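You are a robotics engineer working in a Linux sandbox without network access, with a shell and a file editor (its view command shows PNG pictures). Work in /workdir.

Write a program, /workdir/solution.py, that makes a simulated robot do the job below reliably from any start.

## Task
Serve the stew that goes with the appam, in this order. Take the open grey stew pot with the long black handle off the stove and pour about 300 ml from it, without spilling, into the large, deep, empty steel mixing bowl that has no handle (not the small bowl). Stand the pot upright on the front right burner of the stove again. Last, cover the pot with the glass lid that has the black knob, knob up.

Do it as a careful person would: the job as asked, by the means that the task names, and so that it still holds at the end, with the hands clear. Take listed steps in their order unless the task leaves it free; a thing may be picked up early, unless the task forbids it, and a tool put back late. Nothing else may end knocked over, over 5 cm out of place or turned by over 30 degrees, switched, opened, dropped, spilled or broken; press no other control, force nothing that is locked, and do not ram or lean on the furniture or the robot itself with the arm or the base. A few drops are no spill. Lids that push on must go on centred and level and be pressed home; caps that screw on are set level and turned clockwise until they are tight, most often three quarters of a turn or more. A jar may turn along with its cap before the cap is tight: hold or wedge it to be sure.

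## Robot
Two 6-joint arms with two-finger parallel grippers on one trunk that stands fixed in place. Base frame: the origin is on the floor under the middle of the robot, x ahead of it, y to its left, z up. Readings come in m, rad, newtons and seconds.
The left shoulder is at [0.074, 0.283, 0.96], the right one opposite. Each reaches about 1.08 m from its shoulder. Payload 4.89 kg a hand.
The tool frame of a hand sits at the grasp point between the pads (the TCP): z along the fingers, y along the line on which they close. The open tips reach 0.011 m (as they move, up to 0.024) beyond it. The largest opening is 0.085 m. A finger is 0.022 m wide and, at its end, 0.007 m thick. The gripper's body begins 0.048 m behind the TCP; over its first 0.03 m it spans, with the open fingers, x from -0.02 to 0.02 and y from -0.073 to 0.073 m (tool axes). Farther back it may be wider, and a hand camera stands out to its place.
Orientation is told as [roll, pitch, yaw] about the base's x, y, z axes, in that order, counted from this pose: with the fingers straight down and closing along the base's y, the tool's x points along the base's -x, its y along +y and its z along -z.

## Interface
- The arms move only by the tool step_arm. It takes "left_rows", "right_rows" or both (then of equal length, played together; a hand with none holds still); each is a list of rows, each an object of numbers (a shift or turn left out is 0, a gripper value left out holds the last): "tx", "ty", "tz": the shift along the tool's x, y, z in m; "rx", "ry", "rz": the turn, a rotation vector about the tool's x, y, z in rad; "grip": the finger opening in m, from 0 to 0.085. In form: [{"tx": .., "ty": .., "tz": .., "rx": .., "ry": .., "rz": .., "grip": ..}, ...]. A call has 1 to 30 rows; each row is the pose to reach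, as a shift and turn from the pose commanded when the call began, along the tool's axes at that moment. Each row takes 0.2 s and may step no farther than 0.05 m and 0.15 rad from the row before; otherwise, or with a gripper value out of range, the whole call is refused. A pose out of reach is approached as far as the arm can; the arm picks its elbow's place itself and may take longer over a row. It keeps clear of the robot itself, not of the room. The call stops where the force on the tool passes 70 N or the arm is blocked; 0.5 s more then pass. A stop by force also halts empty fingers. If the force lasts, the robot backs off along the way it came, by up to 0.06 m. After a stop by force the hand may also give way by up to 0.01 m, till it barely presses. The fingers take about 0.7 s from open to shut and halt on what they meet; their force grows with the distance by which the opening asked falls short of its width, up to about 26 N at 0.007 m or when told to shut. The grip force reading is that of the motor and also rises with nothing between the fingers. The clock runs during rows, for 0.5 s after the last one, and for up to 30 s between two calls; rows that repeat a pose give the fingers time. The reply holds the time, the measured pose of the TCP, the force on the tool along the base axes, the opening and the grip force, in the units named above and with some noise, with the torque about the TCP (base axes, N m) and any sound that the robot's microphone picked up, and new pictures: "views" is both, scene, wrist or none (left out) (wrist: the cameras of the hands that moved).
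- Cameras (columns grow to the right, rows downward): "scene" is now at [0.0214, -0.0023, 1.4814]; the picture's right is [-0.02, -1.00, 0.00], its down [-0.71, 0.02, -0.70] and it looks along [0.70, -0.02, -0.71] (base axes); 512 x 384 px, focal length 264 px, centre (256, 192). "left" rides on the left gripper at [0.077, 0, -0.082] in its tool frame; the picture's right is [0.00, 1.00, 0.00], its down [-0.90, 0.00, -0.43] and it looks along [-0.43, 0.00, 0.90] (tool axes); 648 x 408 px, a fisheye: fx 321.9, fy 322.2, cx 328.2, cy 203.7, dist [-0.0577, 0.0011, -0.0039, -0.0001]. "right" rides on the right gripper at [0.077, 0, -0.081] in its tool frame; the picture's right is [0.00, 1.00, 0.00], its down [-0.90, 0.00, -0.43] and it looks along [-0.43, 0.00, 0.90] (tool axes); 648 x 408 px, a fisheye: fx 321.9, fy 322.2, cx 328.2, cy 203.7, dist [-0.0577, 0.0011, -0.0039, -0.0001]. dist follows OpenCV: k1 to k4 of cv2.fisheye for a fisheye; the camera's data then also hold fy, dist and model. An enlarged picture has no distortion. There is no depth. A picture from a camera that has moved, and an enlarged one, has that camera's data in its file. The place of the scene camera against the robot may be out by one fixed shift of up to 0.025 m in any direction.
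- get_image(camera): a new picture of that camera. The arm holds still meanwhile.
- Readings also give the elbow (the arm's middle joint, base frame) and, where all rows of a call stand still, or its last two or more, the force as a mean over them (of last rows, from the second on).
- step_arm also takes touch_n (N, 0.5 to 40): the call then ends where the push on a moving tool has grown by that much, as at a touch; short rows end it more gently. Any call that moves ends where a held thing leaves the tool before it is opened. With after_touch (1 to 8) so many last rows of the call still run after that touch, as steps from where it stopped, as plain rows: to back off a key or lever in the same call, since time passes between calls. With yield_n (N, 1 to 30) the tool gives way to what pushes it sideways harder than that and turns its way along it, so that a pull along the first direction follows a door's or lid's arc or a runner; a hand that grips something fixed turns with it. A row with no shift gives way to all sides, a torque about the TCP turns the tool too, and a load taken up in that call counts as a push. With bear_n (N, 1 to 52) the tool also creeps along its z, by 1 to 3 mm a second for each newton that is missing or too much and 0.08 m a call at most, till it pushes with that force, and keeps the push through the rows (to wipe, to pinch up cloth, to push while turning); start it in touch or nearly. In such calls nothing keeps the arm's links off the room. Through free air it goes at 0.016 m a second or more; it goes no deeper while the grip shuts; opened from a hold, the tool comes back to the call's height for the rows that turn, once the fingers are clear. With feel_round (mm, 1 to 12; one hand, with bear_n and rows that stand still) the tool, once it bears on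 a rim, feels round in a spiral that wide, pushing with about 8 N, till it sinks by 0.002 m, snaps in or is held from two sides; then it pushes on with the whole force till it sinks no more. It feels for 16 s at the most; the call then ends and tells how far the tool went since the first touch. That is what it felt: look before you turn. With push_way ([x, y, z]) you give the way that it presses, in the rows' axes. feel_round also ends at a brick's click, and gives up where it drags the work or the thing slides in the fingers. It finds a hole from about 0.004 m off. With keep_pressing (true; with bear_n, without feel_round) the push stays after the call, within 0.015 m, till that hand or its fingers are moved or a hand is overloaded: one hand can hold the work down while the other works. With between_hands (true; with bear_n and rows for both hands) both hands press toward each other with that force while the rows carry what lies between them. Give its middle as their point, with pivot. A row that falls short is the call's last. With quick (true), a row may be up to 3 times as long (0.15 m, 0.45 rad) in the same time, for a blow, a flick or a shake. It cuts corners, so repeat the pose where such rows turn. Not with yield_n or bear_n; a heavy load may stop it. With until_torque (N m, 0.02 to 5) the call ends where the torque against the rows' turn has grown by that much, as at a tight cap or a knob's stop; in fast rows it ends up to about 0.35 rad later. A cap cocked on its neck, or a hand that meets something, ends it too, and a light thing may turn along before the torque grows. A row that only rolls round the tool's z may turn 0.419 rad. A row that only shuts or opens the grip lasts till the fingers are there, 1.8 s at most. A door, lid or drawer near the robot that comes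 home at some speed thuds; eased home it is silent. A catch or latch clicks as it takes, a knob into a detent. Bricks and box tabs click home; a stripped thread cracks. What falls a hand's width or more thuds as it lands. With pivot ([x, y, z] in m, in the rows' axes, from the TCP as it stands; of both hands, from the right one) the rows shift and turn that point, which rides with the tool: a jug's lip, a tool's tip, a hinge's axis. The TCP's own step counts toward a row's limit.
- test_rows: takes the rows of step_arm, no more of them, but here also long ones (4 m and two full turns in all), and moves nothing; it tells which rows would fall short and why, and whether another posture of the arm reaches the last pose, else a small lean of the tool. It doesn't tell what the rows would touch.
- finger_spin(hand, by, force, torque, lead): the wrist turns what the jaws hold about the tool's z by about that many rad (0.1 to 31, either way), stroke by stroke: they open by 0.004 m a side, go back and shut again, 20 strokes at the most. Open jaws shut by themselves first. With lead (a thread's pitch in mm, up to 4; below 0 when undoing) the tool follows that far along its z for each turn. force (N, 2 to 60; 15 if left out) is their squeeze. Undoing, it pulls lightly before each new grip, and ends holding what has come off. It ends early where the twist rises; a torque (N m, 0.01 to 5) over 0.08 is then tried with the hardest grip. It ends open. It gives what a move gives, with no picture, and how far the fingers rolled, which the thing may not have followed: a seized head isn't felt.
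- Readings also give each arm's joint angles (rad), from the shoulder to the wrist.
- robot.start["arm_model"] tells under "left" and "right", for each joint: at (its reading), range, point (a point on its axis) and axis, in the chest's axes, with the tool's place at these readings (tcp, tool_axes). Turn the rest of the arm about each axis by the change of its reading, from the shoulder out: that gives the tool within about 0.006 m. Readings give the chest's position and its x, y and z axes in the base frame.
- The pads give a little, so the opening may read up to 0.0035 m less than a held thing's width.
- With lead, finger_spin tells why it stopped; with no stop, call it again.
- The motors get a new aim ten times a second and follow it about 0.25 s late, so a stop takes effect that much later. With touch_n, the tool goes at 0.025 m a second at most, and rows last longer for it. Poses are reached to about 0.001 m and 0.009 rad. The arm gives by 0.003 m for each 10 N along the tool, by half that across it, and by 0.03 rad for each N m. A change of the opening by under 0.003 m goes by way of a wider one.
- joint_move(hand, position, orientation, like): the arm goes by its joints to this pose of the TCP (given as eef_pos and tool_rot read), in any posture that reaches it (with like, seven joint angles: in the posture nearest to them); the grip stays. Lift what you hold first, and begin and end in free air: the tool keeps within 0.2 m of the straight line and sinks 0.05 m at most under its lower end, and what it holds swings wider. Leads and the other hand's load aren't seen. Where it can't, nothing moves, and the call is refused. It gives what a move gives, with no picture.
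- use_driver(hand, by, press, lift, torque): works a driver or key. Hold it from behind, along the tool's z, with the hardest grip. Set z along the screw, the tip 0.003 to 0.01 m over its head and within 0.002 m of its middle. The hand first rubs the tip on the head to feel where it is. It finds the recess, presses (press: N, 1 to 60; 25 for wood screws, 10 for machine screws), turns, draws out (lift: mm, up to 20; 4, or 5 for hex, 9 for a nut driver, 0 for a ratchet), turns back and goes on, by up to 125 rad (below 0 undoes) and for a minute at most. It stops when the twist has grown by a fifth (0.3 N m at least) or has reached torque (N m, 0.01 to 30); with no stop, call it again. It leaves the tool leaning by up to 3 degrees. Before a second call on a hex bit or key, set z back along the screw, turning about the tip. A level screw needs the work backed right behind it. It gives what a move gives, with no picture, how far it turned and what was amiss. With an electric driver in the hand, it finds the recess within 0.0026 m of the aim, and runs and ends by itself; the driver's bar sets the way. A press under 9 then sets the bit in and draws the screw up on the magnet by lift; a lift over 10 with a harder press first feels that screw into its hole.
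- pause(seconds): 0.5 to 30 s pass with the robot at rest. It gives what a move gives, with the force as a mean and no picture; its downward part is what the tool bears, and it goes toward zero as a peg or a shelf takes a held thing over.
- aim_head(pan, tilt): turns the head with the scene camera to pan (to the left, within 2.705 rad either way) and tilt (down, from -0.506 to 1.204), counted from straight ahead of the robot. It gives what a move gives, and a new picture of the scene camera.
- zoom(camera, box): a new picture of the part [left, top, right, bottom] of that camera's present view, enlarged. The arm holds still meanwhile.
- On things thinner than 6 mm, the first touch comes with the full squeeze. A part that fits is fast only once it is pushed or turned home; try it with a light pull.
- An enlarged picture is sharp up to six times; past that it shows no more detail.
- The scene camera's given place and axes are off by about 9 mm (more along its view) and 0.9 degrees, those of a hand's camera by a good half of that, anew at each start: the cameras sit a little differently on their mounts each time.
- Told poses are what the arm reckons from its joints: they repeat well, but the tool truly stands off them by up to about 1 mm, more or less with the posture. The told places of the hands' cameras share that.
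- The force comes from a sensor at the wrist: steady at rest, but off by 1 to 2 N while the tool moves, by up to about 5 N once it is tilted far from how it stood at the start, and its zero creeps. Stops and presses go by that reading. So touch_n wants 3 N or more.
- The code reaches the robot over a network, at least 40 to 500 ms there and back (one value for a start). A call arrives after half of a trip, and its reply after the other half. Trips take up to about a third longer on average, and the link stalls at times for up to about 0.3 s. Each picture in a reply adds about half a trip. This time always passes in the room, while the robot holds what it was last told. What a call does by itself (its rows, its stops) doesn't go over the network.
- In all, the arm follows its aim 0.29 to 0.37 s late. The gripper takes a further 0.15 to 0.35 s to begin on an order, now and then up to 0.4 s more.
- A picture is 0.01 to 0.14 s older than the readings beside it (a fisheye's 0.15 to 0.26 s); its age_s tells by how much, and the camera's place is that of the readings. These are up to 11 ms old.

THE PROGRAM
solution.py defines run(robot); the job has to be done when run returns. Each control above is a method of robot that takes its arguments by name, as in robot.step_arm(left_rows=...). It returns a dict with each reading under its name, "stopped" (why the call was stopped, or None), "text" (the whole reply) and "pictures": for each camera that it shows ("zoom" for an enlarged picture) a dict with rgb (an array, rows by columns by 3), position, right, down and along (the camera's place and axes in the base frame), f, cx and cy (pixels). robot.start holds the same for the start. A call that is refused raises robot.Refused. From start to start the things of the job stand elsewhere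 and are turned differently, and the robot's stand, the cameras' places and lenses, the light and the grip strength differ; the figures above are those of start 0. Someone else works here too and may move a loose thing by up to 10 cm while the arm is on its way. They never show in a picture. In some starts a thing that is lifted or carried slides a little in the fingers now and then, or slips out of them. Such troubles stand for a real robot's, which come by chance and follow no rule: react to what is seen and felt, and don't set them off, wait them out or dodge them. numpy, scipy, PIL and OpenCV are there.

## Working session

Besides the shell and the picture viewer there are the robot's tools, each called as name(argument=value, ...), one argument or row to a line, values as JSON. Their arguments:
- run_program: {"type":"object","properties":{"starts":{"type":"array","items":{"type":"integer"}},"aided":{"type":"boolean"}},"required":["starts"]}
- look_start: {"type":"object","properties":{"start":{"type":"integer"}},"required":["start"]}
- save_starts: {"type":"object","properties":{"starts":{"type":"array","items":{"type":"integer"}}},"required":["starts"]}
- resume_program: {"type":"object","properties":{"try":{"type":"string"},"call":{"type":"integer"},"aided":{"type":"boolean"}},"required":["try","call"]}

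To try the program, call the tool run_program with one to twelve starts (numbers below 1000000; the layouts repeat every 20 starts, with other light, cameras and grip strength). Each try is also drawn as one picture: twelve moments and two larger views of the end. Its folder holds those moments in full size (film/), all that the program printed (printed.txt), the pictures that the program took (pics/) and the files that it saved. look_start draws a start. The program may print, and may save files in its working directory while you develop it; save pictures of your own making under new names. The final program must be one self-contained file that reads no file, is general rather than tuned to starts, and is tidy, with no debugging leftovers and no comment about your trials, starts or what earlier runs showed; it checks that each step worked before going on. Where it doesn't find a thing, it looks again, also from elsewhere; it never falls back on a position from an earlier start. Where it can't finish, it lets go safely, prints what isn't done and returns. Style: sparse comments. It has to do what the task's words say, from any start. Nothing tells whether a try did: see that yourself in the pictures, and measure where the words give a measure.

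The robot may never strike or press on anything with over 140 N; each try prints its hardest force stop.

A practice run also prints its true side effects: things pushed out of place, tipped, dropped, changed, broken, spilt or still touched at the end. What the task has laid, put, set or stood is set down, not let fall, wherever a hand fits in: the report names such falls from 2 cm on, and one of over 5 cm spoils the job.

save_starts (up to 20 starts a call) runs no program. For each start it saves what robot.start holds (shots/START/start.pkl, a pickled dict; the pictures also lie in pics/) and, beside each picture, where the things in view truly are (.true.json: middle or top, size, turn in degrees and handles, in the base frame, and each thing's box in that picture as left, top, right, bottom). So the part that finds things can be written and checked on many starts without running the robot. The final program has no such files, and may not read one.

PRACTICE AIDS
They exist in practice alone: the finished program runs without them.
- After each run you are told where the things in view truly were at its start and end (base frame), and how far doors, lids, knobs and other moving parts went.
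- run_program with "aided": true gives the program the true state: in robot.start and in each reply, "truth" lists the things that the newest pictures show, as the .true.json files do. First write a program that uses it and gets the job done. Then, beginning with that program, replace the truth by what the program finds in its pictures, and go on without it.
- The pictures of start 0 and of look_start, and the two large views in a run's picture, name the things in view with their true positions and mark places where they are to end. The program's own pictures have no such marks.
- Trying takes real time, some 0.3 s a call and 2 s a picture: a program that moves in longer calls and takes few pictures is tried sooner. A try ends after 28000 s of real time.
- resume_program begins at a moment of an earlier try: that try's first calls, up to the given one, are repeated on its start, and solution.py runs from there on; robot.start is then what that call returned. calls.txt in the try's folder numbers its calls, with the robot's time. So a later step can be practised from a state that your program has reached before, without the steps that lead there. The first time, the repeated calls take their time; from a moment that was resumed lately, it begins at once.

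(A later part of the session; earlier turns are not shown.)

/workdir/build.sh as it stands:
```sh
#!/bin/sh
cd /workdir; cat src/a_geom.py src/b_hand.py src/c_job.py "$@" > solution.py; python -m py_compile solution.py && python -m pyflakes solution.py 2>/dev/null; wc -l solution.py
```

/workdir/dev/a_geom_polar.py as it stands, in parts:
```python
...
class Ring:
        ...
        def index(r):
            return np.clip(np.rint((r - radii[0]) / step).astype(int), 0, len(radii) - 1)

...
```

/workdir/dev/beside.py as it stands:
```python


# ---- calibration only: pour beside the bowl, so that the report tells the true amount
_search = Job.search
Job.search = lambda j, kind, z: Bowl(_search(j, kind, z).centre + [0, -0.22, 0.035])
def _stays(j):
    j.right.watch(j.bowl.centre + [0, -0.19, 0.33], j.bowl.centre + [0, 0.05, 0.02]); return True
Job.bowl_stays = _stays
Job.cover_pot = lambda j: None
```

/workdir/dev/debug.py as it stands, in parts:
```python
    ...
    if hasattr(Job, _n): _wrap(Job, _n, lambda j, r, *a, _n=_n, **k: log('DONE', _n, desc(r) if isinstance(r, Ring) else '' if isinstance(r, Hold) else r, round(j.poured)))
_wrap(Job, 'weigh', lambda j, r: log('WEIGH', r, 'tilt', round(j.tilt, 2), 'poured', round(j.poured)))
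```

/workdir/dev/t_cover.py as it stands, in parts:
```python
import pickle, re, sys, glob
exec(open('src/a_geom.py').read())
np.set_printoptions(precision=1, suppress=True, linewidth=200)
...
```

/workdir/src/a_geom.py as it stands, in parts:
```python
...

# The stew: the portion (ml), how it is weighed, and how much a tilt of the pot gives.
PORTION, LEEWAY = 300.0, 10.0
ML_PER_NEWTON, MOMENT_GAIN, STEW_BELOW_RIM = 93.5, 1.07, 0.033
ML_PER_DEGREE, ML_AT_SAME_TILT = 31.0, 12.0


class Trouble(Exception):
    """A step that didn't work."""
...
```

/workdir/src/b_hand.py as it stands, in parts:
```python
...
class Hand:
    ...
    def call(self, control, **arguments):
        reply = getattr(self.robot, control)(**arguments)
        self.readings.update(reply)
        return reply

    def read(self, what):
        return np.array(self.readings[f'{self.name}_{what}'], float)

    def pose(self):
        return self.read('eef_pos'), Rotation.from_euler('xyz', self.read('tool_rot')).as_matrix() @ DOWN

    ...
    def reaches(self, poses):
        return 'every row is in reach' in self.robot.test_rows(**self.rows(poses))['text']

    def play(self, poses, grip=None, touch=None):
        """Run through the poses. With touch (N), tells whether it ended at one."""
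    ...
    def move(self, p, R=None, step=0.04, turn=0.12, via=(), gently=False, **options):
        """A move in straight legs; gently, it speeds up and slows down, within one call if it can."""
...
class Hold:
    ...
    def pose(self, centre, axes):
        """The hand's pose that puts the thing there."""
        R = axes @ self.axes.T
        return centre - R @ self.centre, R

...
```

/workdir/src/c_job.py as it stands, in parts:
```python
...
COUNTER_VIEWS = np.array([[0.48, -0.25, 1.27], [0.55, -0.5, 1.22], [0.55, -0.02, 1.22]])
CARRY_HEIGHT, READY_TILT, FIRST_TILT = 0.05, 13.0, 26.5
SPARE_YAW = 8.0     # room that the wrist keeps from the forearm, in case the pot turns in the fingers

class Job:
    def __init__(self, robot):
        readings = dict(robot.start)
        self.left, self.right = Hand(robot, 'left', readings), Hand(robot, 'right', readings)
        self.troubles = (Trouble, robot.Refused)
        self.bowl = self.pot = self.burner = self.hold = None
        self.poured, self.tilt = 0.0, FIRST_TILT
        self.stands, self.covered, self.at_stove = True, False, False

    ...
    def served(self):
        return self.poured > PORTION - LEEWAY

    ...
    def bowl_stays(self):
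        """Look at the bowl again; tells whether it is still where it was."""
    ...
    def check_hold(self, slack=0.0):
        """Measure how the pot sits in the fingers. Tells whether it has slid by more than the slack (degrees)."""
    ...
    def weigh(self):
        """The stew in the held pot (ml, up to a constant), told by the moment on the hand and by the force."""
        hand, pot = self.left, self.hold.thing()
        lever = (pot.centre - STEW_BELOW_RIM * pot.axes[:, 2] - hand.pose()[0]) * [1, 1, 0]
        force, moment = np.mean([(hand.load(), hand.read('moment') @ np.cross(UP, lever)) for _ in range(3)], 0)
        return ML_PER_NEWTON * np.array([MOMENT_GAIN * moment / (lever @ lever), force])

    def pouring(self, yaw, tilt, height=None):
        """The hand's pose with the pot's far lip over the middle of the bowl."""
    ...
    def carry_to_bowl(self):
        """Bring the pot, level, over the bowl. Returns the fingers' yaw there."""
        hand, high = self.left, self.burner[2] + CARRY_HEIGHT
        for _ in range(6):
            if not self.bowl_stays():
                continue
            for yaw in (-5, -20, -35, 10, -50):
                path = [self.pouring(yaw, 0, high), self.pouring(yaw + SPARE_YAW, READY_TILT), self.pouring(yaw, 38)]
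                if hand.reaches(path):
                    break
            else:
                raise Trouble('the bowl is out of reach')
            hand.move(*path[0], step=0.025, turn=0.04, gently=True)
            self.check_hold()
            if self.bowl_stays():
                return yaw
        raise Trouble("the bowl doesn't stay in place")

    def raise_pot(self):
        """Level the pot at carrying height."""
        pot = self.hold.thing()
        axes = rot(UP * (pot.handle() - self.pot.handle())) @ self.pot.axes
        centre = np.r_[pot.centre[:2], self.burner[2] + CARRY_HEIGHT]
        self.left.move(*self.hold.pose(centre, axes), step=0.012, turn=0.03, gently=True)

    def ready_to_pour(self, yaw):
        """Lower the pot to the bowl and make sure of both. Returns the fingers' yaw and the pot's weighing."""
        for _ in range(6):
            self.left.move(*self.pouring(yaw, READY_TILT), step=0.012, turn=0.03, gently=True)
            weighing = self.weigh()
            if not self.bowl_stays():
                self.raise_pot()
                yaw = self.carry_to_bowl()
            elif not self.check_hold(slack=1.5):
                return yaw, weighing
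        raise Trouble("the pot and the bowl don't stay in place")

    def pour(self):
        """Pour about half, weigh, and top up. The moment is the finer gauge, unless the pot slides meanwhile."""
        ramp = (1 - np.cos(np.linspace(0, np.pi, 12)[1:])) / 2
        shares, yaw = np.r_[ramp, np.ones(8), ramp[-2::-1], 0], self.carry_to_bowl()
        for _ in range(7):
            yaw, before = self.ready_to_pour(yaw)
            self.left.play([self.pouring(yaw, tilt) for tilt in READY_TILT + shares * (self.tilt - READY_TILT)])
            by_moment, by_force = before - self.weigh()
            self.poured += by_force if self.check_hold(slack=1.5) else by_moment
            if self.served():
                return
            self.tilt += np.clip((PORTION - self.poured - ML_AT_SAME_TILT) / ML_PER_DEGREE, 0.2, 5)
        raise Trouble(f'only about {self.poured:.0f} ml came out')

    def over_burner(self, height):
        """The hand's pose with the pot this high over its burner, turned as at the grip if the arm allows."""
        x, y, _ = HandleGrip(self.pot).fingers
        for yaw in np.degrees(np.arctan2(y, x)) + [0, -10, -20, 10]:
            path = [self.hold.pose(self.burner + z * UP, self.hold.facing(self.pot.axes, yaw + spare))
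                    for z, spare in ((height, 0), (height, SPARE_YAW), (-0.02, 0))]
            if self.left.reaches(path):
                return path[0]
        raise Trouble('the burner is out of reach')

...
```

```bash
cd /workdir && grep -n -B6 -A22 "play RAISED" runs/033_start41/log.txt | cut -c1-230; sed -n 55,66p runs/033_start41/calls.txt; grep -l "broke the call" runs/*/printed.txt runs/*/log.txt 2>/dev/null; for r in runs/033_*; do grep " left t" $r/log.txt | grep -o "q\[.*\]" | tr -d 'q[]' | awk 'BEGIN{m=0}{if($6<m){m=$6;l=$0}}END{print l}'; done; grep -h "reaches False" runs/033_*/log.txt | cut -c1-220
```

```text
85-1095   play 1 None None False right t120.8 p[ 594.  -484.4 1157.1] F[ 0.4 -1.3 -2.1] M[0.3 0.1 0.1] open 85.3 ff 0 sag [-1.3  0.4 -1.5] [ 0.2  0.1 -0. ] q[-0.7  0.3  0.   1.3  0.7  0.8  0.5]
86-1099   look p12_right
87-1099     find Pot [ 584.6 -249.7 1056.3] n[  2.9 -11.9] yaw 90.7 seen 0.00 -> Pot [ 584.5 -249.3 1056.6] n[  2.8 -12. ] yaw 90.7 seen 0.85
88-1100     find Pot [ 584.5 -249.3 1056.6] n[  2.8 -12. ] yaw 90.7 seen 0.85 -> Pot [ 584.5 -249.3 1056.6] n[  2.8 -12. ] yaw 90.7 seen 0.85
89-1100   see Pot [ 584.6 -249.7 1056.3] n[  2.9 -11.9] yaw 90.7 seen 0.00 => Pot [ 584.5 -249.3 1056.6] n[  2.8 -12. ] yaw 90.7 seen 0.85
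90-1100 HOLD [105.3  73.1  27. ] [-34.2 101.8 -98.1] Pot [ 584.6 -249.7 1056.3] n[  2.9 -11.9] yaw 90.7 seen 0.00
91:1599 play RAISED Refused('the controller broke the call off; the robot may have moved') 2.17 times; it has an f, cx and cy of its own left t120.8 p[ 569.  -119.9 1065.1] F[ -4.2  -2.8 -21.7] M[2.5 0.4 0.5] open 69.3 ff 27 sag [
92-1599 pour RAISED Refused('the controller broke the call off; the robot may have moved')
93-1661   play 12 None None False left t131.5 p[ 568.3 -121.8 1065.4] F[ -4.   -3.3 -20.4] M[2.4 0.4 0.6] open 69.3 ff 26 sag [-1.2 -0.6  6.6] [ 3.3  0.4 -0. ] q[ 0.9  0.5  0.   1.5  0.4 -2.3 -0.8]
94-1662   reaches True 
95-1687   play 30 None None False left t138.8 p[ 741.9  384.3 1088.7] F[ -3.   -2.9 -20. ] M[1.6 1.9 0.2] open 69.3 ff 26 sag [-0.6 -0.9 29.9] [ 2.3  0.3 -0.2] q[ 0.1  0.3  0.   1.7  0.5 -2.3 -0.8]
96-1704   play 16 None None False right t143.8 p[ 745.8  100.8 1210.8] F[ 0.8 -0.9 -2.8] M[ 0.4 -0.   0.2] open 85.3 ff 0 sag [-0.8 -0.4  0.2] [0.1 0.1 0.1] q[0.3 0.6 0.  1.3 2.9 0.7 2.8]
97-1710   look p13_right
98-1710     find Pot [ 838.2  296.5 1104.8] n[ 0.6 -1.2] yaw 132.0 seen 0.00 -> Pot [ 836.1  297.2 1103.7] n[ 0.5 -1.6] yaw 131.8 seen 0.85
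99-1710     find Pot [ 836.1  297.2 1103.7] n[ 0.5 -1.6] yaw 131.8 seen 0.85 -> Pot [ 836.1  297.2 1103.7] n[ 0.5 -1.6] yaw 131.8 seen 0.85
100-1710   see Pot [ 838.2  296.5 1104.8] n[ 0.6 -1.2] yaw 132.0 seen 0.00 => Pot [ 836.1  297.2 1103.7] n[ 0.5 -1.6] yaw 131.8 seen 0.85
101-1710 HOLD [103.2  72.7  25.8] [-34.6 101.9 -97.8] Pot [ 836.1  297.2 1103.7] n[ 0.5 -1.6] yaw 131.8 seen 0.00
102-1713   reaches True 
103-1718   play 8 None None False left t147.7 p[ 744.1  384.5 1051. ] F[ -2.8  -3.1 -20.4] M[1.6 1.9 0.1] open 69.3 ff 26 sag [-0.4  0.2 29.6] [ 2.8  0.2 -0.3] q[ 0.1  0.4  0.   1.7  0.6 -2.3 -0.8]
104-1727   look p14_right
105-1727     find Pot [ 838.1  297.8 1066.4] n[ 0.7 -1.4] yaw 131.8 seen 0.00 -> Pot [ 838.   297.8 1066.3] n[ 0.7 -1.5] yaw 131.9 seen 0.97
106-1727     find Pot [ 838.   297.8 1066.3] n[ 0.7 -1.5] yaw 131.9 seen 0.97 -> Pot [ 838.   297.8 1066.3] n[ 0.7 -1.5] yaw 131.9 seen 0.97
107-1727   see Pot [ 838.1  297.8 1066.4] n[ 0.7 -1.4] yaw 131.8 seen 0.00 => Pot [ 838.   297.8 1066.3] n[ 0.7 -1.5] yaw 131.9 seen 0.97
108-1727 HOLD [103.2  72.6  25.7] [-34.6 101.9 -97.7] Pot [ 838.   297.8 1066.3] n[ 0.7 -1.5] yaw 131.9 seen 0.00
109-1729   reaches True 
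110-1733   play 3 None None False left t150.4 p[ 744.3  384.9 1046.6] F[ -2.3  -2.7 -19.5] M[1.6 1.9 0.1] open 69.3 ff 26 sag [-0.3  0.6 29.3] [ 2.9  0.2 -0.3] q[ 0.1  0.4  0.   1.7  0.6 -2.3 -0.8]
111-1747   play 29 None 7 False left t157.1 p[ 744.3  386.3 1018.9] F[ -2.6  -2.4 -20.1] M[1.6 1.8 0.1] open 69.3 ff 26 sag [-0.3  2.  29.6] [ 2.8  0.2 -0.3] q[ 0.1  0.4  0.   1.8  0.6 -2.3 -0.8]
112-1747 return_pot RAISED Trouble("the pot didn't meet the burner")
113-1757   play 151 None 7 True left t159.4 p[ 744.2  387.1 1009.7] F[ -2.4  -3.5 -18.2] M[1.4 1.6 0.1] open 67.6 ff 22 sag [0. 0. 0.] [0. 0. 0.] q[ 0.1  0.5  0.   1.8  0.7 -2.3 -0.8]
55 119.7 s pause
56 120.8 s step_arm
57 121.1 s zoom
58 131.5 s step_arm
59 131.8 s test_rows
60 138.8 s step_arm
61 143.8 s step_arm
62 144.1 s zoom
63 145.1 s test_rows
64 147.7 s step_arm
65 148.0 s zoom
66 148.9 s test_rows
runs/033_start41/log.txt
 0.   0.3  0.   2.   0.7 -2.2 -0.9
 0.9  0.5  0.   1.5  0.4 -2.4 -0.8
 0.1  0.3  0.   1.9  0.7 -2.4 -1. 
 0.3  0.3  0.   2.   0.7 -2.5 -0.9
 0.2  0.2  0.   2.   0.7 -2.4 -0.9
 0.   0.3  0.   2.   0.7 -2.2 -0.9
 0.2  0.5  0.   1.7  0.6 -2.4 -0.9
 0.1  0.4  0.   1.8  0.6 -2.3 -0.9
 0.2  0.4  0.   1.9  0.7 -2.4 -0.9
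 0.8  0.1  0.   2.   0.6 -2.3 -0.8
2402   reaches False left hand would fall short: row 2 (row 2: the arm would meet the robot's body; short by 0.006 m and 0.052 rad; another posture of the arm reaches the last pose)
2417   reaches False left hand would fall short: row 2 (row 2: the arm would meet the robot's body; short by 0.008 m and 0.052 rad; another posture of the arm reaches the last pose)
2423   reaches False left hand would fall short: row 2 (row 2: the arm would meet the robot's body; short by 0.008 m and 0.052 rad; another posture of the arm reaches the last pose)
656   reaches False left hand would fall short: row 2, 3 (row 2: the arm would meet the robot's body; short by 0.009 m and 0.087 rad; another posture of the arm reaches the last pose)
1912   reaches False left hand would fall short: row 2 (row 2: the arm would meet the robot's body; short by 0.003 m and 0.017 rad; another posture of the arm reaches the last pose)
```

```bash
cd /workdir && python - <<'E'
def edit(p, pairs):
    s=open(p).read()
    for old,new in pairs:
        assert s.count(old)==1, old
        s=s.replace(old,new)
    open(p,'w').write(s)

edit('src/a_geom.py', [('''# The stew: the portion (ml), how it is weighed, and how much a tilt of the pot gives.
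PORTION, LEEWAY = 300.0, 10.0
ML_PER_NEWTON, MOMENT_GAIN, STEW_BELOW_RIM = 93.5, 1.07, 0.033
ML_PER_DEGREE, ML_AT_SAME_TILT = 31.0, 12.0
''','''# The stew: the portion (ml), what has left the pot at a tilt (degrees), and how it is weighed.
PORTION, LEEWAY = 300.0, 30.0
AMOUNTS, TILTS = (0, 150, 300, 520), (22, 26.5, 30.5, 38)
ML_PER_NEWTON, MOMENT_GAIN, STEW_BELOW_RIM, WEIGHING_ERROR = 99.0, 1.07, 0.033, 35.0
''')])

edit('src/b_hand.py', [('''        reply = getattr(self.robot, control)(**arguments)
        self.readings.update(reply)
''','''        try:
            reply = getattr(self.robot, control)(**arguments)
        except self.robot.Refused:
            self.readings.update(self.robot.pause(seconds=0.5))
            self.aim = self.pose()
            raise
        self.readings.update(reply)
''')])

s=open('src/c_job.py').read()
a=s.index('    def ready_to_pour'); b=s.index('    def over_burner')
s=s[:a]+'''    def ready_to_pour(self, yaw):
        """Lower the pot to the bowl and make sure of both. Returns the fingers' yaw."""
        for _ in range(6):
            self.left.move(*self.pouring(yaw, READY_TILT), step=0.012, turn=0.03, gently=True)
            if self.full is None:
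                self.full = self.weigh()
            if not self.bowl_stays():
                self.raise_pot()
                yaw = self.carry_to_bowl()
            elif not self.check_hold(slack=1.5):
                return yaw
        raise Trouble("the pot and the bowl don't stay in place")

    def pour(self):
        """Pour half, then the rest. The tilt is the finest gauge; both weighings together overrule it."""
        ramp = (1 - np.cos(np.linspace(0, np.pi, 12)[1:])) / 2
        shares, yaw = np.r_[ramp, np.ones(8), ramp[-2::-1], 0], self.carry_to_bowl()
        for _ in range(6):
            yaw, tilt = self.ready_to_pour(yaw), np.interp(self.due, AMOUNTS, TILTS)
            self.left.play([self.pouring(yaw, t) for t in READY_TILT + shares * (tilt - READY_TILT)])
            self.check_hold(slack=1.5)
            weighed = self.full - self.weigh()
            self.poured = np.clip(self.due, weighed.min() - WEIGHING_ERROR, weighed.max() + WEIGHING_ERROR)
            if self.served():
                return
            self.due += min(PORTION - self.poured, PORTION / 2)
        raise Trouble(f'only about {self.poured:.0f} ml came out')

'''+s[b:]
open('src/c_job.py','w').write(s)
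edit('src/c_job.py', [
("CARRY_HEIGHT, READY_TILT, FIRST_TILT = 0.05, 13.0, 26.5\n","CARRY_HEIGHT, READY_TILT = 0.05, 13.0\n"),
("self.bowl = self.pot = self.burner = self.hold = None","self.bowl = self.pot = self.burner = self.hold = self.full = None"),
("self.poured, self.tilt = 0.0, FIRST_TILT","self.poured, self.due = 0.0, PORTION / 2"),
("self.pouring(yaw, 38)]","self.pouring(yaw, TILTS[-1])]"),
])
edit('dev/debug.py', [("'tilt', round(j.tilt, 2)","'due', round(j.due)")])
E
grep -n "path = \[self.pouring" -A2 src/c_job.py; awk 'length>120' src/*.py
```

```text
260:                path = [self.pouring(yaw, 0, high), self.pouring(yaw + SPARE_YAW, READY_TILT), self.pouring(yaw, TILTS[-1])]
261-                if hand.reaches(path):
262-                    break
                path = [self.pouring(yaw, 0, high), self.pouring(yaw + SPARE_YAW, READY_TILT), self.pouring(yaw, TILTS[-1])]
```

```bash
cd /workdir && python - <<'E'
p='src/c_job.py'; s=open(p).read()
old='''                path = [self.pouring(yaw, 0, high), self.pouring(yaw + SPARE_YAW, READY_TILT), self.pouring(yaw, TILTS[-1])]
                if hand.reaches(path):
'''
new='''                above = self.pouring(yaw, 0, high)
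                if hand.reaches([above, *(self.pouring(yaw + SPARE_YAW, t) for t in (READY_TILT, TILTS[-1]))]):
'''
assert old in s; s=s.replace(old,new)
assert s.count("hand.move(*path[0], step=0.025")==1
s=s.replace("hand.move(*path[0], step=0.025","hand.move(*above, step=0.025")
open(p,'w').write(s)
E
awk 'length>120' src/*.py; ./build.sh dev/debug.py dev/beside.py
```

```text
966 solution.py
```

run_program(
  starts=[60,62,63,69,70,73,74,77],
  aided=true,
)

```text
start 60: the program ran to its end; ended at 195 s after 103 calls; force stops 0; side effects: spilled 310 ml or g; something was spilt; picture: runs/034_start60/film.png
truly, at the start (base frame, m): stew pot middle [0.743, 0.354, 0.985], turned -90.0 degrees; steel mixing bowl middle [0.545, 0.046, 0.847], turned 88.0 degrees; large glass lid middle [0.531, -0.365, 0.829], turned -78.0 degrees; front right burner knob middle [0.616, 0.34, 0.854], turned to 0.0 degrees (shut 0.0, open 150.0); back right burner knob middle [0.616, 0.46, 0.854], turned to 0.0 degrees (shut 0.0, open 150.0); pan support middle [0.792, 0.35, 0.917], turned -44.0 degrees
truly, at the end (base frame, m): stew pot middle [0.757, 0.364, 0.985], turned -97.0 degrees; steel mixing bowl middle [0.545, 0.046, 0.847], turned 88.0 degrees; large glass lid middle [0.531, -0.365, 0.829], turned -78.0 degrees; front right burner knob middle [0.616, 0.34, 0.854], turned to 0.0 degrees (shut 0.0, open 150.0); back right burner knob middle [0.616, 0.46, 0.854], turned to 0.0 degrees (shut 0.0, open 150.0)
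truly, parts that move: front right burner knob turns from 0 (shut) to 150 (open) degrees: 0 at the start, 0 to 0 on the way, 0 at the end; back right burner knob turns from 0 (shut) to 150 (open) degrees: 0 at the start, 0 to 0 on the way, 0 at the end; back left burner knob turns from 0 (shut) to 150 (open) degrees: 150 at the start, 150 to 150 on the way, 150 at the end; front left burner knob turns from 0 (shut) to 150 (open) degrees: 0 at the start, 0 to 0 on the way, 0 at the end
Done: about 300 ml served, the pot is back on its burner and covered.

start 62: the program ran to its end; ended at 209 s after 103 calls; force stops 0; side effects: spilled 285 ml or g; something was spilt; picture: runs/034_start62/film.png
truly, at the start (base frame, m): stew pot middle [0.743, 0.304, 0.985], turned -90.0 degrees; steel mixing bowl middle [0.605, 0.025, 0.847], turned 95.0 degrees; large glass lid middle [0.553, -0.472, 0.829], turned -67.0 degrees; front right burner knob middle [0.616, 0.29, 0.854], turned to 0.0 degrees (shut 0.0, open 150.0); back right burner knob middle [0.616, 0.41, 0.854], turned to 0.0 degrees (shut 0.0, open 150.0); pan support middle [0.792, 0.3, 0.917], turned -44.0 degrees
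truly, at the end (base frame, m): stew pot middle [0.757, 0.309, 0.985], turned -92.0 degrees; steel mixing bowl middle [0.605, 0.025, 0.847], turned 95.0 degrees; large glass lid middle [0.553, -0.472, 0.829], turned -67.0 degrees; front right burner knob middle [0.616, 0.29, 0.854], turned to 0.0 degrees (shut 0.0, open 150.0); back right burner knob middle [0.616, 0.41, 0.854], turned to 0.0 degrees (shut 0.0, open 150.0)
truly, parts that move: front right burner knob turns from 0 (shut) to 150 (open) degrees: 0 at the start, 0 to 0 on the way, 0 at the end; back right burner knob turns from 0 (shut) to 150 (open) degrees: 0 at the start, 0 to 0 on the way, 0 at the end; back left burner knob turns from 0 (shut) to 150 (open) degrees: 150 at the start, 150 to 150 on the way, 150 at the end; front left burner knob turns from 0 (shut) to 150 (open) degrees: 0 at the start, 0 to 0 on the way, 0 at the end
Done: about 300 ml served, the pot is back on its burner and covered.

start 63: the program ran to its end; ended at 229 s after 110 calls; force stops 0; side effects: spilled 314 ml or g; something was spilt; picture: runs/034_start63/film.png
truly, at the start (base frame, m): stew pot middle [0.693, 0.254, 0.985], turned -90.0 degrees; steel mixing bowl middle [0.547, -0.04, 0.847], turned -12.0 degrees; large glass lid middle [0.507, -0.485, 0.829], turned 158.0 degrees; front right burner knob middle [0.566, 0.24, 0.854], turned to 0.0 degrees (shut 0.0, open 150.0)
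truly, at the end (base frame, m): stew pot middle [0.709, 0.264, 0.985], turned -104.0 degrees; steel mixing bowl middle [0.547, -0.04, 0.847], turned -12.0 degrees; large glass lid middle [0.507, -0.485, 0.829], turned 158.0 degrees; back right burner knob middle [0.566, 0.36, 0.854], turned to 0.0 degrees (shut 0.0, open 150.0); front right burner knob middle [0.566, 0.24, 0.854], turned to 0.0 degrees (shut 0.0, open 150.0); back left burner knob middle [0.566, 0.49, 0.854], turned to 150.0 degrees (shut 0.0, open 150.0); pan support middle [0.742, 0.248, 0.917], turned -43.0 degrees; burner head middle [0.742, 0.25, 0.909], turned 48.0 degrees
truly, parts that move: front right burner knob turns from 0 (shut) to 150 (open) degrees: 0 at the start, 0 to 0 on the way, 0 at the end; back right burner knob turns from 0 (shut) to 150 (open) degrees: 0 at the start, 0 to 0 on the way, 0 at the end; back left burner knob turns from 0 (shut) to 150 (open) degrees: 150 at the start, 150 to 150 on the way, 150 at the end; front left burner knob turns from 0 (shut) to 150 (open) degrees: 0 at the start, 0 to 0 on the way, 0 at the end; top drawer slides from 0 (shut) to 475 (open) mm: 0 at the start, 0 to 0 on the way, 0 at the end
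Done: about 300 ml served, the pot is back on its burner and covered.

start 69: the program ran to its end; ended at 195 s after 103 calls; force stops 0; side effects: spilled 289 ml or g; something was spilt; picture: runs/034_start69/film.png
truly, at the start (base frame, m): stew pot middle [0.743, 0.305, 0.985], turned -90.0 degrees; steel mixing bowl middle [0.566, 0.016, 0.847], turned 177.0 degrees; large glass lid middle [0.532, -0.256, 0.829], turned 87.0 degrees; front right burner knob middle [0.616, 0.29, 0.854], turned to 0.0 degrees (shut 0.0, open 150.0); back right burner knob middle [0.616, 0.41, 0.854], turned to 0.0 degrees (shut 0.0, open 150.0)
truly, at the end (base frame, m): stew pot middle [0.758, 0.312, 0.985], turned -93.0 degrees; steel mixing bowl middle [0.566, 0.016, 0.847], turned 177.0 degrees; large glass lid middle [0.532, -0.256, 0.829], turned 87.0 degrees; front right burner knob middle [0.616, 0.29, 0.854], turned to 0.0 degrees (shut 0.0, open 150.0); back right burner knob middle [0.616, 0.41, 0.854], turned to 0.0 degrees (shut 0.0, open 150.0)
truly, parts that move: front right burner knob turns from 0 (shut) to 150 (open) degrees: 0 at the start, 0 to 0 on the way, 0 at the end; back right burner knob turns from 0 (shut) to 150 (open) degrees: 0 at the start, 0 to 0 on the way, 0 at the end; back left burner knob turns from 0 (shut) to 150 (open) degrees: 150 at the start, 150 to 150 on the way, 150 at the end; front left burner knob turns from 0 (shut) to 150 (open) degrees: 0 at the start, 0 to 0 on the way, 0 at the end
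Done: about 300 ml served, the pot is back on its burner and covered.

start 70: the program ran to its end; ended at 201 s after 107 calls; force stops 0; side effects: spilled 306 ml or g; something was spilt; picture: runs/034_start70/film.png
truly, at the start (base frame, m): stew pot middle [0.743, 0.254, 0.985], turned -90.0 degrees; steel mixing bowl middle [0.565, -0.088, 0.847], turned -142.0 degrees; large glass lid middle [0.551, -0.442, 0.829], turned -78.0 degrees
truly, at the end (base frame, m): stew pot middle [0.761, 0.269, 0.985], turned -104.0 degrees; steel mixing bowl middle [0.565, -0.088, 0.847], turned -142.0 degrees; large glass lid middle [0.551, -0.442, 0.829], turned -78.0 degrees; back right burner knob middle [0.616, 0.36, 0.854], turned to 0.0 degrees (shut 0.0, open 150.0); front right burner knob middle [0.616, 0.24, 0.854], turned to 0.0 degrees (shut 0.0, open 150.0)
truly, parts that move: front right burner knob turns from 0 (shut) to 150 (open) degrees: 0 at the start, 0 to 0 on the way, 0 at the end; back right burner knob turns from 0 (shut) to 150 (open) degrees: 0 at the start, 0 to 0 on the way, 0 at the end; back left burner knob turns from 0 (shut) to 150 (open) degrees: 150 at the start, 150 to 150 on the way, 150 at the end; front left burner knob turns from 0 (shut) to 150 (open) degrees: 0 at the start, 0 to 0 on the way, 0 at the end; top drawer slides from 0 (shut) to 475 (open) mm: 0 at the start, 0 to 0 on the way, 0 at the end
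Done: about 300 ml served, the pot is back on its burner and covered.

start 73: the program ran to its end; ended at 188 s after 104 calls; force stops 0; side effects: spilled 278 ml or g; something was spilt; picture: runs/034_start73/film.png
truly, at the start (base frame, m): stew pot middle [0.693, 0.354, 0.985], turned -90.0 degrees; steel mixing bowl middle [0.504, 0.027, 0.847], turned -44.0 degrees; large glass lid middle [0.499, -0.283, 0.829], turned 14.0 degrees; front right burner knob middle [0.566, 0.34, 0.854], turned to 0.0 degrees (shut 0.0, open 150.0); back right burner knob middle [0.566, 0.46, 0.854], turned to 0.0 degrees (shut 0.0, open 150.0); pan support middle [0.742, 0.35, 0.917], turned -44.0 degrees
truly, at the end (base frame, m): stew pot middle [0.707, 0.362, 0.985], turned -97.0 degrees; steel mixing bowl middle [0.504, 0.027, 0.847], turned -44.0 degrees; large glass lid middle [0.499, -0.283, 0.829], turned 14.0 degrees; front right burner knob middle [0.566, 0.34, 0.854], turned to 0.0 degrees (shut 0.0, open 150.0); back right burner knob middle [0.566, 0.46, 0.854], turned to 0.0 degrees (shut 0.0, open 150.0); pan support middle [0.744, 0.348, 0.917], turned -44.0 degrees; burner head middle [0.742, 0.35, 0.909], turned 48.0 degrees
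truly, parts that move: front right burner knob turns from 0 (shut) to 150 (open) degrees: 0 at the start, 0 to 0 on the way, 0 at the end; back right burner knob turns from 0 (shut) to 150 (open) degrees: 0 at the start, 0 to 0 on the way, 0 at the end; back left burner knob turns from 0 (shut) to 150 (open) degrees: 150 at the start, 150 to 150 on the way, 150 at the end; front left burner knob turns from 0 (shut) to 150 (open) degrees: 0 at the start, 0 to 0 on the way, 0 at the end; top drawer slides from 0 (shut) to 475 (open) mm: 0 at the start, 0 to 0 on the way, 0 at the end
Done: about 300 ml served, the pot is back on its burner and covered.

start 74: the program ran to its end; ended at 186 s after 107 calls; force stops 0; side effects: spilled 294 ml or g; something was spilt; picture: runs/034_start74/film.png
truly, at the start (base frame, m): stew pot middle [0.743, 0.255, 0.985], turned -90.0 degrees; steel mixing bowl middle [0.541, -0.079, 0.847], turned -175.0 degrees; large glass lid middle [0.572, -0.392, 0.829], turned -100.0 degrees
truly, at the end (base frame, m): stew pot middle [0.76, 0.269, 0.985], turned -103.0 degrees; steel mixing bowl middle [0.541, -0.079, 0.847], turned -175.0 degrees; large glass lid middle [0.572, -0.392, 0.829], turned -100.0 degrees; back right burner knob middle [0.616, 0.36, 0.854], turned to 0.0 degrees (shut 0.0, open 150.0); front right burner knob middle [0.616, 0.24, 0.854], turned to 0.0 degrees (shut 0.0, open 150.0)
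truly, parts that move: front right burner knob turns from 0 (shut) to 150 (open) degrees: 0 at the start, 0 to 0 on the way, 0 at the end; back right burner knob turns from 0 (shut) to 150 (open) degrees: 0 at the start, 0 to 0 on the way, 0 at the end; back left burner knob turns from 0 (shut) to 150 (open) degrees: 150 at the start, 150 to 150 on the way, 150 at the end; front left burner knob turns from 0 (shut) to 150 (open) degrees: 0 at the start, 0 to 0 on the way, 0 at the end; top drawer slides from 0 (shut) to 475 (open) mm: 0 at the start, 0 to 0 on the way, 0 at the end
Done: about 300 ml served, the pot is back on its burner and covered.

start 77: the program ran to its end; ended at 203 s after 103 calls; force stops 0; side effects: spilled 288 ml or g; something was spilt; picture: runs/034_start77/film.png
truly, at the start (base frame, m): stew pot middle [0.793, 0.354, 0.985], turned -90.0 degrees; steel mixing bowl middle [0.577, 0.056, 0.847], turned 159.0 degrees; large glass lid middle [0.607, -0.475, 0.829], turned -98.0 degrees; front right burner knob middle [0.666, 0.34, 0.854], turned to 0.0 degrees (shut 0.0, open 150.0)
truly, at the end (base frame, m): stew pot middle [0.808, 0.355, 0.985], turned -90.0 degrees; steel mixing bowl middle [0.577, 0.056, 0.847], turned 159.0 degrees; large glass lid middle [0.607, -0.475, 0.829], turned -98.0 degrees; front right burner knob middle [0.666, 0.34, 0.854], turned to 0.0 degrees (shut 0.0, open 150.0)
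truly, parts that move: front right burner knob turns from 0 (shut) to 150 (open) degrees: 0 at the start, 0 to 0 on the way, 0 at the end; back right burner knob turns from 0 (shut) to 150 (open) degrees: 0 at the start, 0 to 0 on the way, 0 at the end; back left burner knob turns from 0 (shut) to 150 (open) degrees: 150 at the start, 150 to 150 on the way, 150 at the end; front left burner knob turns from 0 (shut) to 150 (open) degrees: 0 at the start, 0 to 0 on the way, 0 at the end
Done: about 300 ml served, the pot is back on its burner and covered.
```

```bash
cd /workdir && ./build.sh && cp solution.py dev/final_035.py && python dev/level.py runs/034_*; grep -h WEIGH runs/034_*/log.txt | awk '{$1=""; print}' | paste - - - | tr -s ' ' | cut -c1-170; diff dev/final_029.py solution.py
```

```text
914 solution.py
runs/034_start60 depth 29.5 -> 41.4 mm (seen 1.00 0.99)  level says 282 ml, weighing says ['300']
runs/034_start62 depth 29.0 -> 40.4 mm (seen 1.00 1.00)  level says 268 ml, weighing says ['300']
runs/034_start63 depth 29.4 -> 41.6 mm (seen 1.00 0.99)  level says 289 ml, weighing says ['300']
runs/034_start69 depth 28.2 -> 39.8 mm (seen 1.00 0.99)  level says 271 ml, weighing says ['300']
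runs/034_start70 depth 29.0 -> 41.5 mm (seen 1.00 0.99)  level says 295 ml, weighing says ['300']
runs/034_start73 depth 28.3 -> 39.1 mm (seen 1.00 0.99)  level says 252 ml, weighing says ['300']
runs/034_start74 depth 28.7 -> 40.3 mm (seen 1.00 1.00)  level says 273 ml, weighing says ['300']
runs/034_start77 depth 28.9 -> 40.5 mm (seen 1.00 0.98)  level says 273 ml, weighing says ['300']
 WEIGH [2046.5 2622.2] due 150 poured 0	 WEIGH [1882. 2454.2] due 150 poured 0	 WEIGH [1729.1 2276.3] due 300 poured 150
 WEIGH [2081.8 2268.4] due 150 poured 0	 WEIGH [1950.4 2085.9] due 150 poured 0	 WEIGH [1799.6 1975.7] due 300 poured 150
 WEIGH [1947.8 2184.6] due 150 poured 0	 WEIGH [1848.1 1996.5] due 150 poured 0	 WEIGH [1698.2 1850.3] due 300 poured 150
 WEIGH [2066.8 2219.6] due 150 poured 0	 WEIGH [1918.9 2094.2] due 150 poured 0	 WEIGH [1753.2 1970.1] due 300 poured 150
 WEIGH [2010.1 2591.8] due 150 poured 0	 WEIGH [1880. 2415.3] due 150 poured 0	 WEIGH [1717.7 2222.2] due 300 poured 150
 WEIGH [2263.5 1994.9] due 150 poured 0	 WEIGH [2118.2 1882. ] due 150 poured 0	 WEIGH [1982.4 1750. ] due 300 poured 150
 WEIGH [2105.4 2028.2] due 150 poured 0	 WEIGH [1986.5 1807.1] due 150 poured 0	 WEIGH [1798.5 1718.3] due 300 poured 150
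 WEIGH [2226.5 1868.1] due 150 poured 0	 WEIGH [2087.9 1706.4] due 150 poured 0	 WEIGH [1942.4 1572.8] due 300 poured 150
18,21c18,21
< # The stew: the portion (ml), how it is weighed, and how much a tilt of the pot gives.
< PORTION, LEEWAY = 300.0, 10.0
< ML_PER_NEWTON, MOMENT_GAIN, STEW_BELOW_RIM = 93.5, 1.07, 0.033
< ML_PER_DEGREE, ML_AT_SAME_TILT = 31.0, 12.0
---
> # The stew: the portion (ml), what has left the pot at a tilt (degrees), and how it is weighed.
> PORTION, LEEWAY = 300.0, 30.0
> AMOUNTS, TILTS = (0, 150, 300, 520), (22, 26.5, 30.5, 38)
> ML_PER_NEWTON, MOMENT_GAIN, STEW_BELOW_RIM, WEIGHING_ERROR = 99.0, 1.07, 0.033, 35.0
329c329,334
<         reply = getattr(self.robot, control)(**arguments)
---
>         try:
>             reply = getattr(self.robot, control)(**arguments)
>         except self.robot.Refused:
>             self.readings.update(self.robot.pause(seconds=0.5))
>             self.aim = self.pose()
>             raise
443a449,453
>     def facing(self, axes, azimuth):
>         """The thing's axes, turned about the vertical till the fingers point along the azimuth (degrees)."""
>         x, y, _ = axes @ self.axes[2]
>         return rot(UP * (np.radians(azimuth) - np.arctan2(y, x))) @ axes
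> 
457a468
>         self.fingers = np.cross(self.slant, UP)
461c472
<         R = frame(np.cross(self.slant, UP), -(self.slant * np.cos(roll) + UP * np.sin(roll)))
---
>         R = frame(self.fingers, -(self.slant * np.cos(roll) + UP * np.sin(roll)))
482c493,494
< CARRY_HEIGHT, READY_TILT, FIRST_TILT = 0.05, 13.0, 26.5
---
> CARRY_HEIGHT, READY_TILT = 0.05, 13.0
> SPARE_YAW = 8.0     # room that the wrist keeps from the forearm, in case the pot turns in the fingers
490,491c502,503
<         self.bowl = self.pot = self.burner = self.hold = None
<         self.poured, self.tilt = 0.0, FIRST_TILT
---
>         self.bowl = self.pot = self.burner = self.hold = self.full = None
>         self.poured, self.due = 0.0, PORTION / 2
712,713c724,726
<         way = heading(self.pot.handle())
<         turn = rot(UP * np.radians(yaw)) @ rot(np.cross(way, UP) * np.radians(tilt))
---
>         level = Pot(self.pot.centre, self.hold.facing(self.pot.axes, yaw))
>         way = heading(level.handle())
>         turn = rot(np.cross(way, UP) * np.radians(tilt))
717c730
<         return self.hold.pose(lip + POT_R * turn @ way, turn @ self.pot.axes)
---
>         return self.hold.pose(lip + POT_R * turn @ way, turn @ level.axes)
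720c733
<         """Bring the pot, level, over the bowl. Returns how far it is turned."""
---
>         """Bring the pot, level, over the bowl. Returns the fingers' yaw there."""
725,726c738,740
<             for yaw in np.array([116, 101, 86, 131, 71]) - np.degrees(self.pot.handle()):
<                 if hand.reaches([self.pouring(yaw, 0, high), self.pouring(yaw, READY_TILT), self.pouring(yaw, 38)]):
---
>             for yaw in (-5, -20, -35, 10, -50):
>                 above = self.pouring(yaw, 0, high)
>                 if hand.reaches([above, *(self.pouring(yaw + SPARE_YAW, t) for t in (READY_TILT, TILTS[-1]))]):
730c744
<             hand.move(*self.pouring(yaw, 0, high), step=0.025, turn=0.04, gently=True)
---
>             hand.move(*above, step=0.025, turn=0.04, gently=True)
744c758
<         """Lower the pot to the bowl and make sure of both. Returns how far it is turned, and its weighing."""
---
>         """Lower the pot to the bowl and make sure of both. Returns the fingers' yaw."""
747c761,762
<             weighing = self.weigh()
---
>             if self.full is None:
>                 self.full = self.weigh()
752c767
<                 return yaw, weighing
---
>                 return yaw
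756c771
<         """Pour about half, weigh, and top up. The moment is the finer gauge, unless the pot slides meanwhile."""
---
>         """Pour half, then the rest. The tilt is the finest gauge; both weighings together overrule it."""
759,763c774,779
<         for _ in range(7):
<             yaw, before = self.ready_to_pour(yaw)
<             self.left.play([self.pouring(yaw, tilt) for tilt in READY_TILT + shares * (self.tilt - READY_TILT)])
<             by_moment, by_force = before - self.weigh()
<             self.poured += by_force if self.check_hold(slack=1.5) else by_moment
---
>         for _ in range(6):
>             yaw, tilt = self.ready_to_pour(yaw), np.interp(self.due, AMOUNTS, TILTS)
>             self.left.play([self.pouring(yaw, t) for t in READY_TILT + shares * (tilt - READY_TILT)])
>             self.check_hold(slack=1.5)
>             weighed = self.full - self.weigh()
>             self.poured = np.clip(self.due, weighed.min() - WEIGHING_ERROR, weighed.max() + WEIGHING_ERROR)
766c782
<             self.tilt += np.clip((PORTION - self.poured - ML_AT_SAME_TILT) / ML_PER_DEGREE, 0.2, 5)
---
>             self.due += min(PORTION - self.poured, PORTION / 2)
770,773c786,790
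<         """The hand's pose with the pot this high over its burner, turned as it first stood if the arm allows."""
<         for yaw in np.radians([0, -10, -20, 10]):
<             axes = rot(UP * yaw) @ self.pot.axes
<             path = [self.hold.pose(self.burner + z * UP, axes) for z in (height, -0.02)]
---
>         """The hand's pose with the pot this high over its burner, turned as at the grip if the arm allows."""
>         x, y, _ = HandleGrip(self.pot).fingers
>         for yaw in np.degrees(np.arctan2(y, x)) + [0, -10, -20, 10]:
>             path = [self.hold.pose(self.burner + z * UP, self.hold.facing(self.pot.axes, yaw + spare))
>                     for z, spare in ((height, 0), (height, SPARE_YAW), (-0.02, 0))]
```

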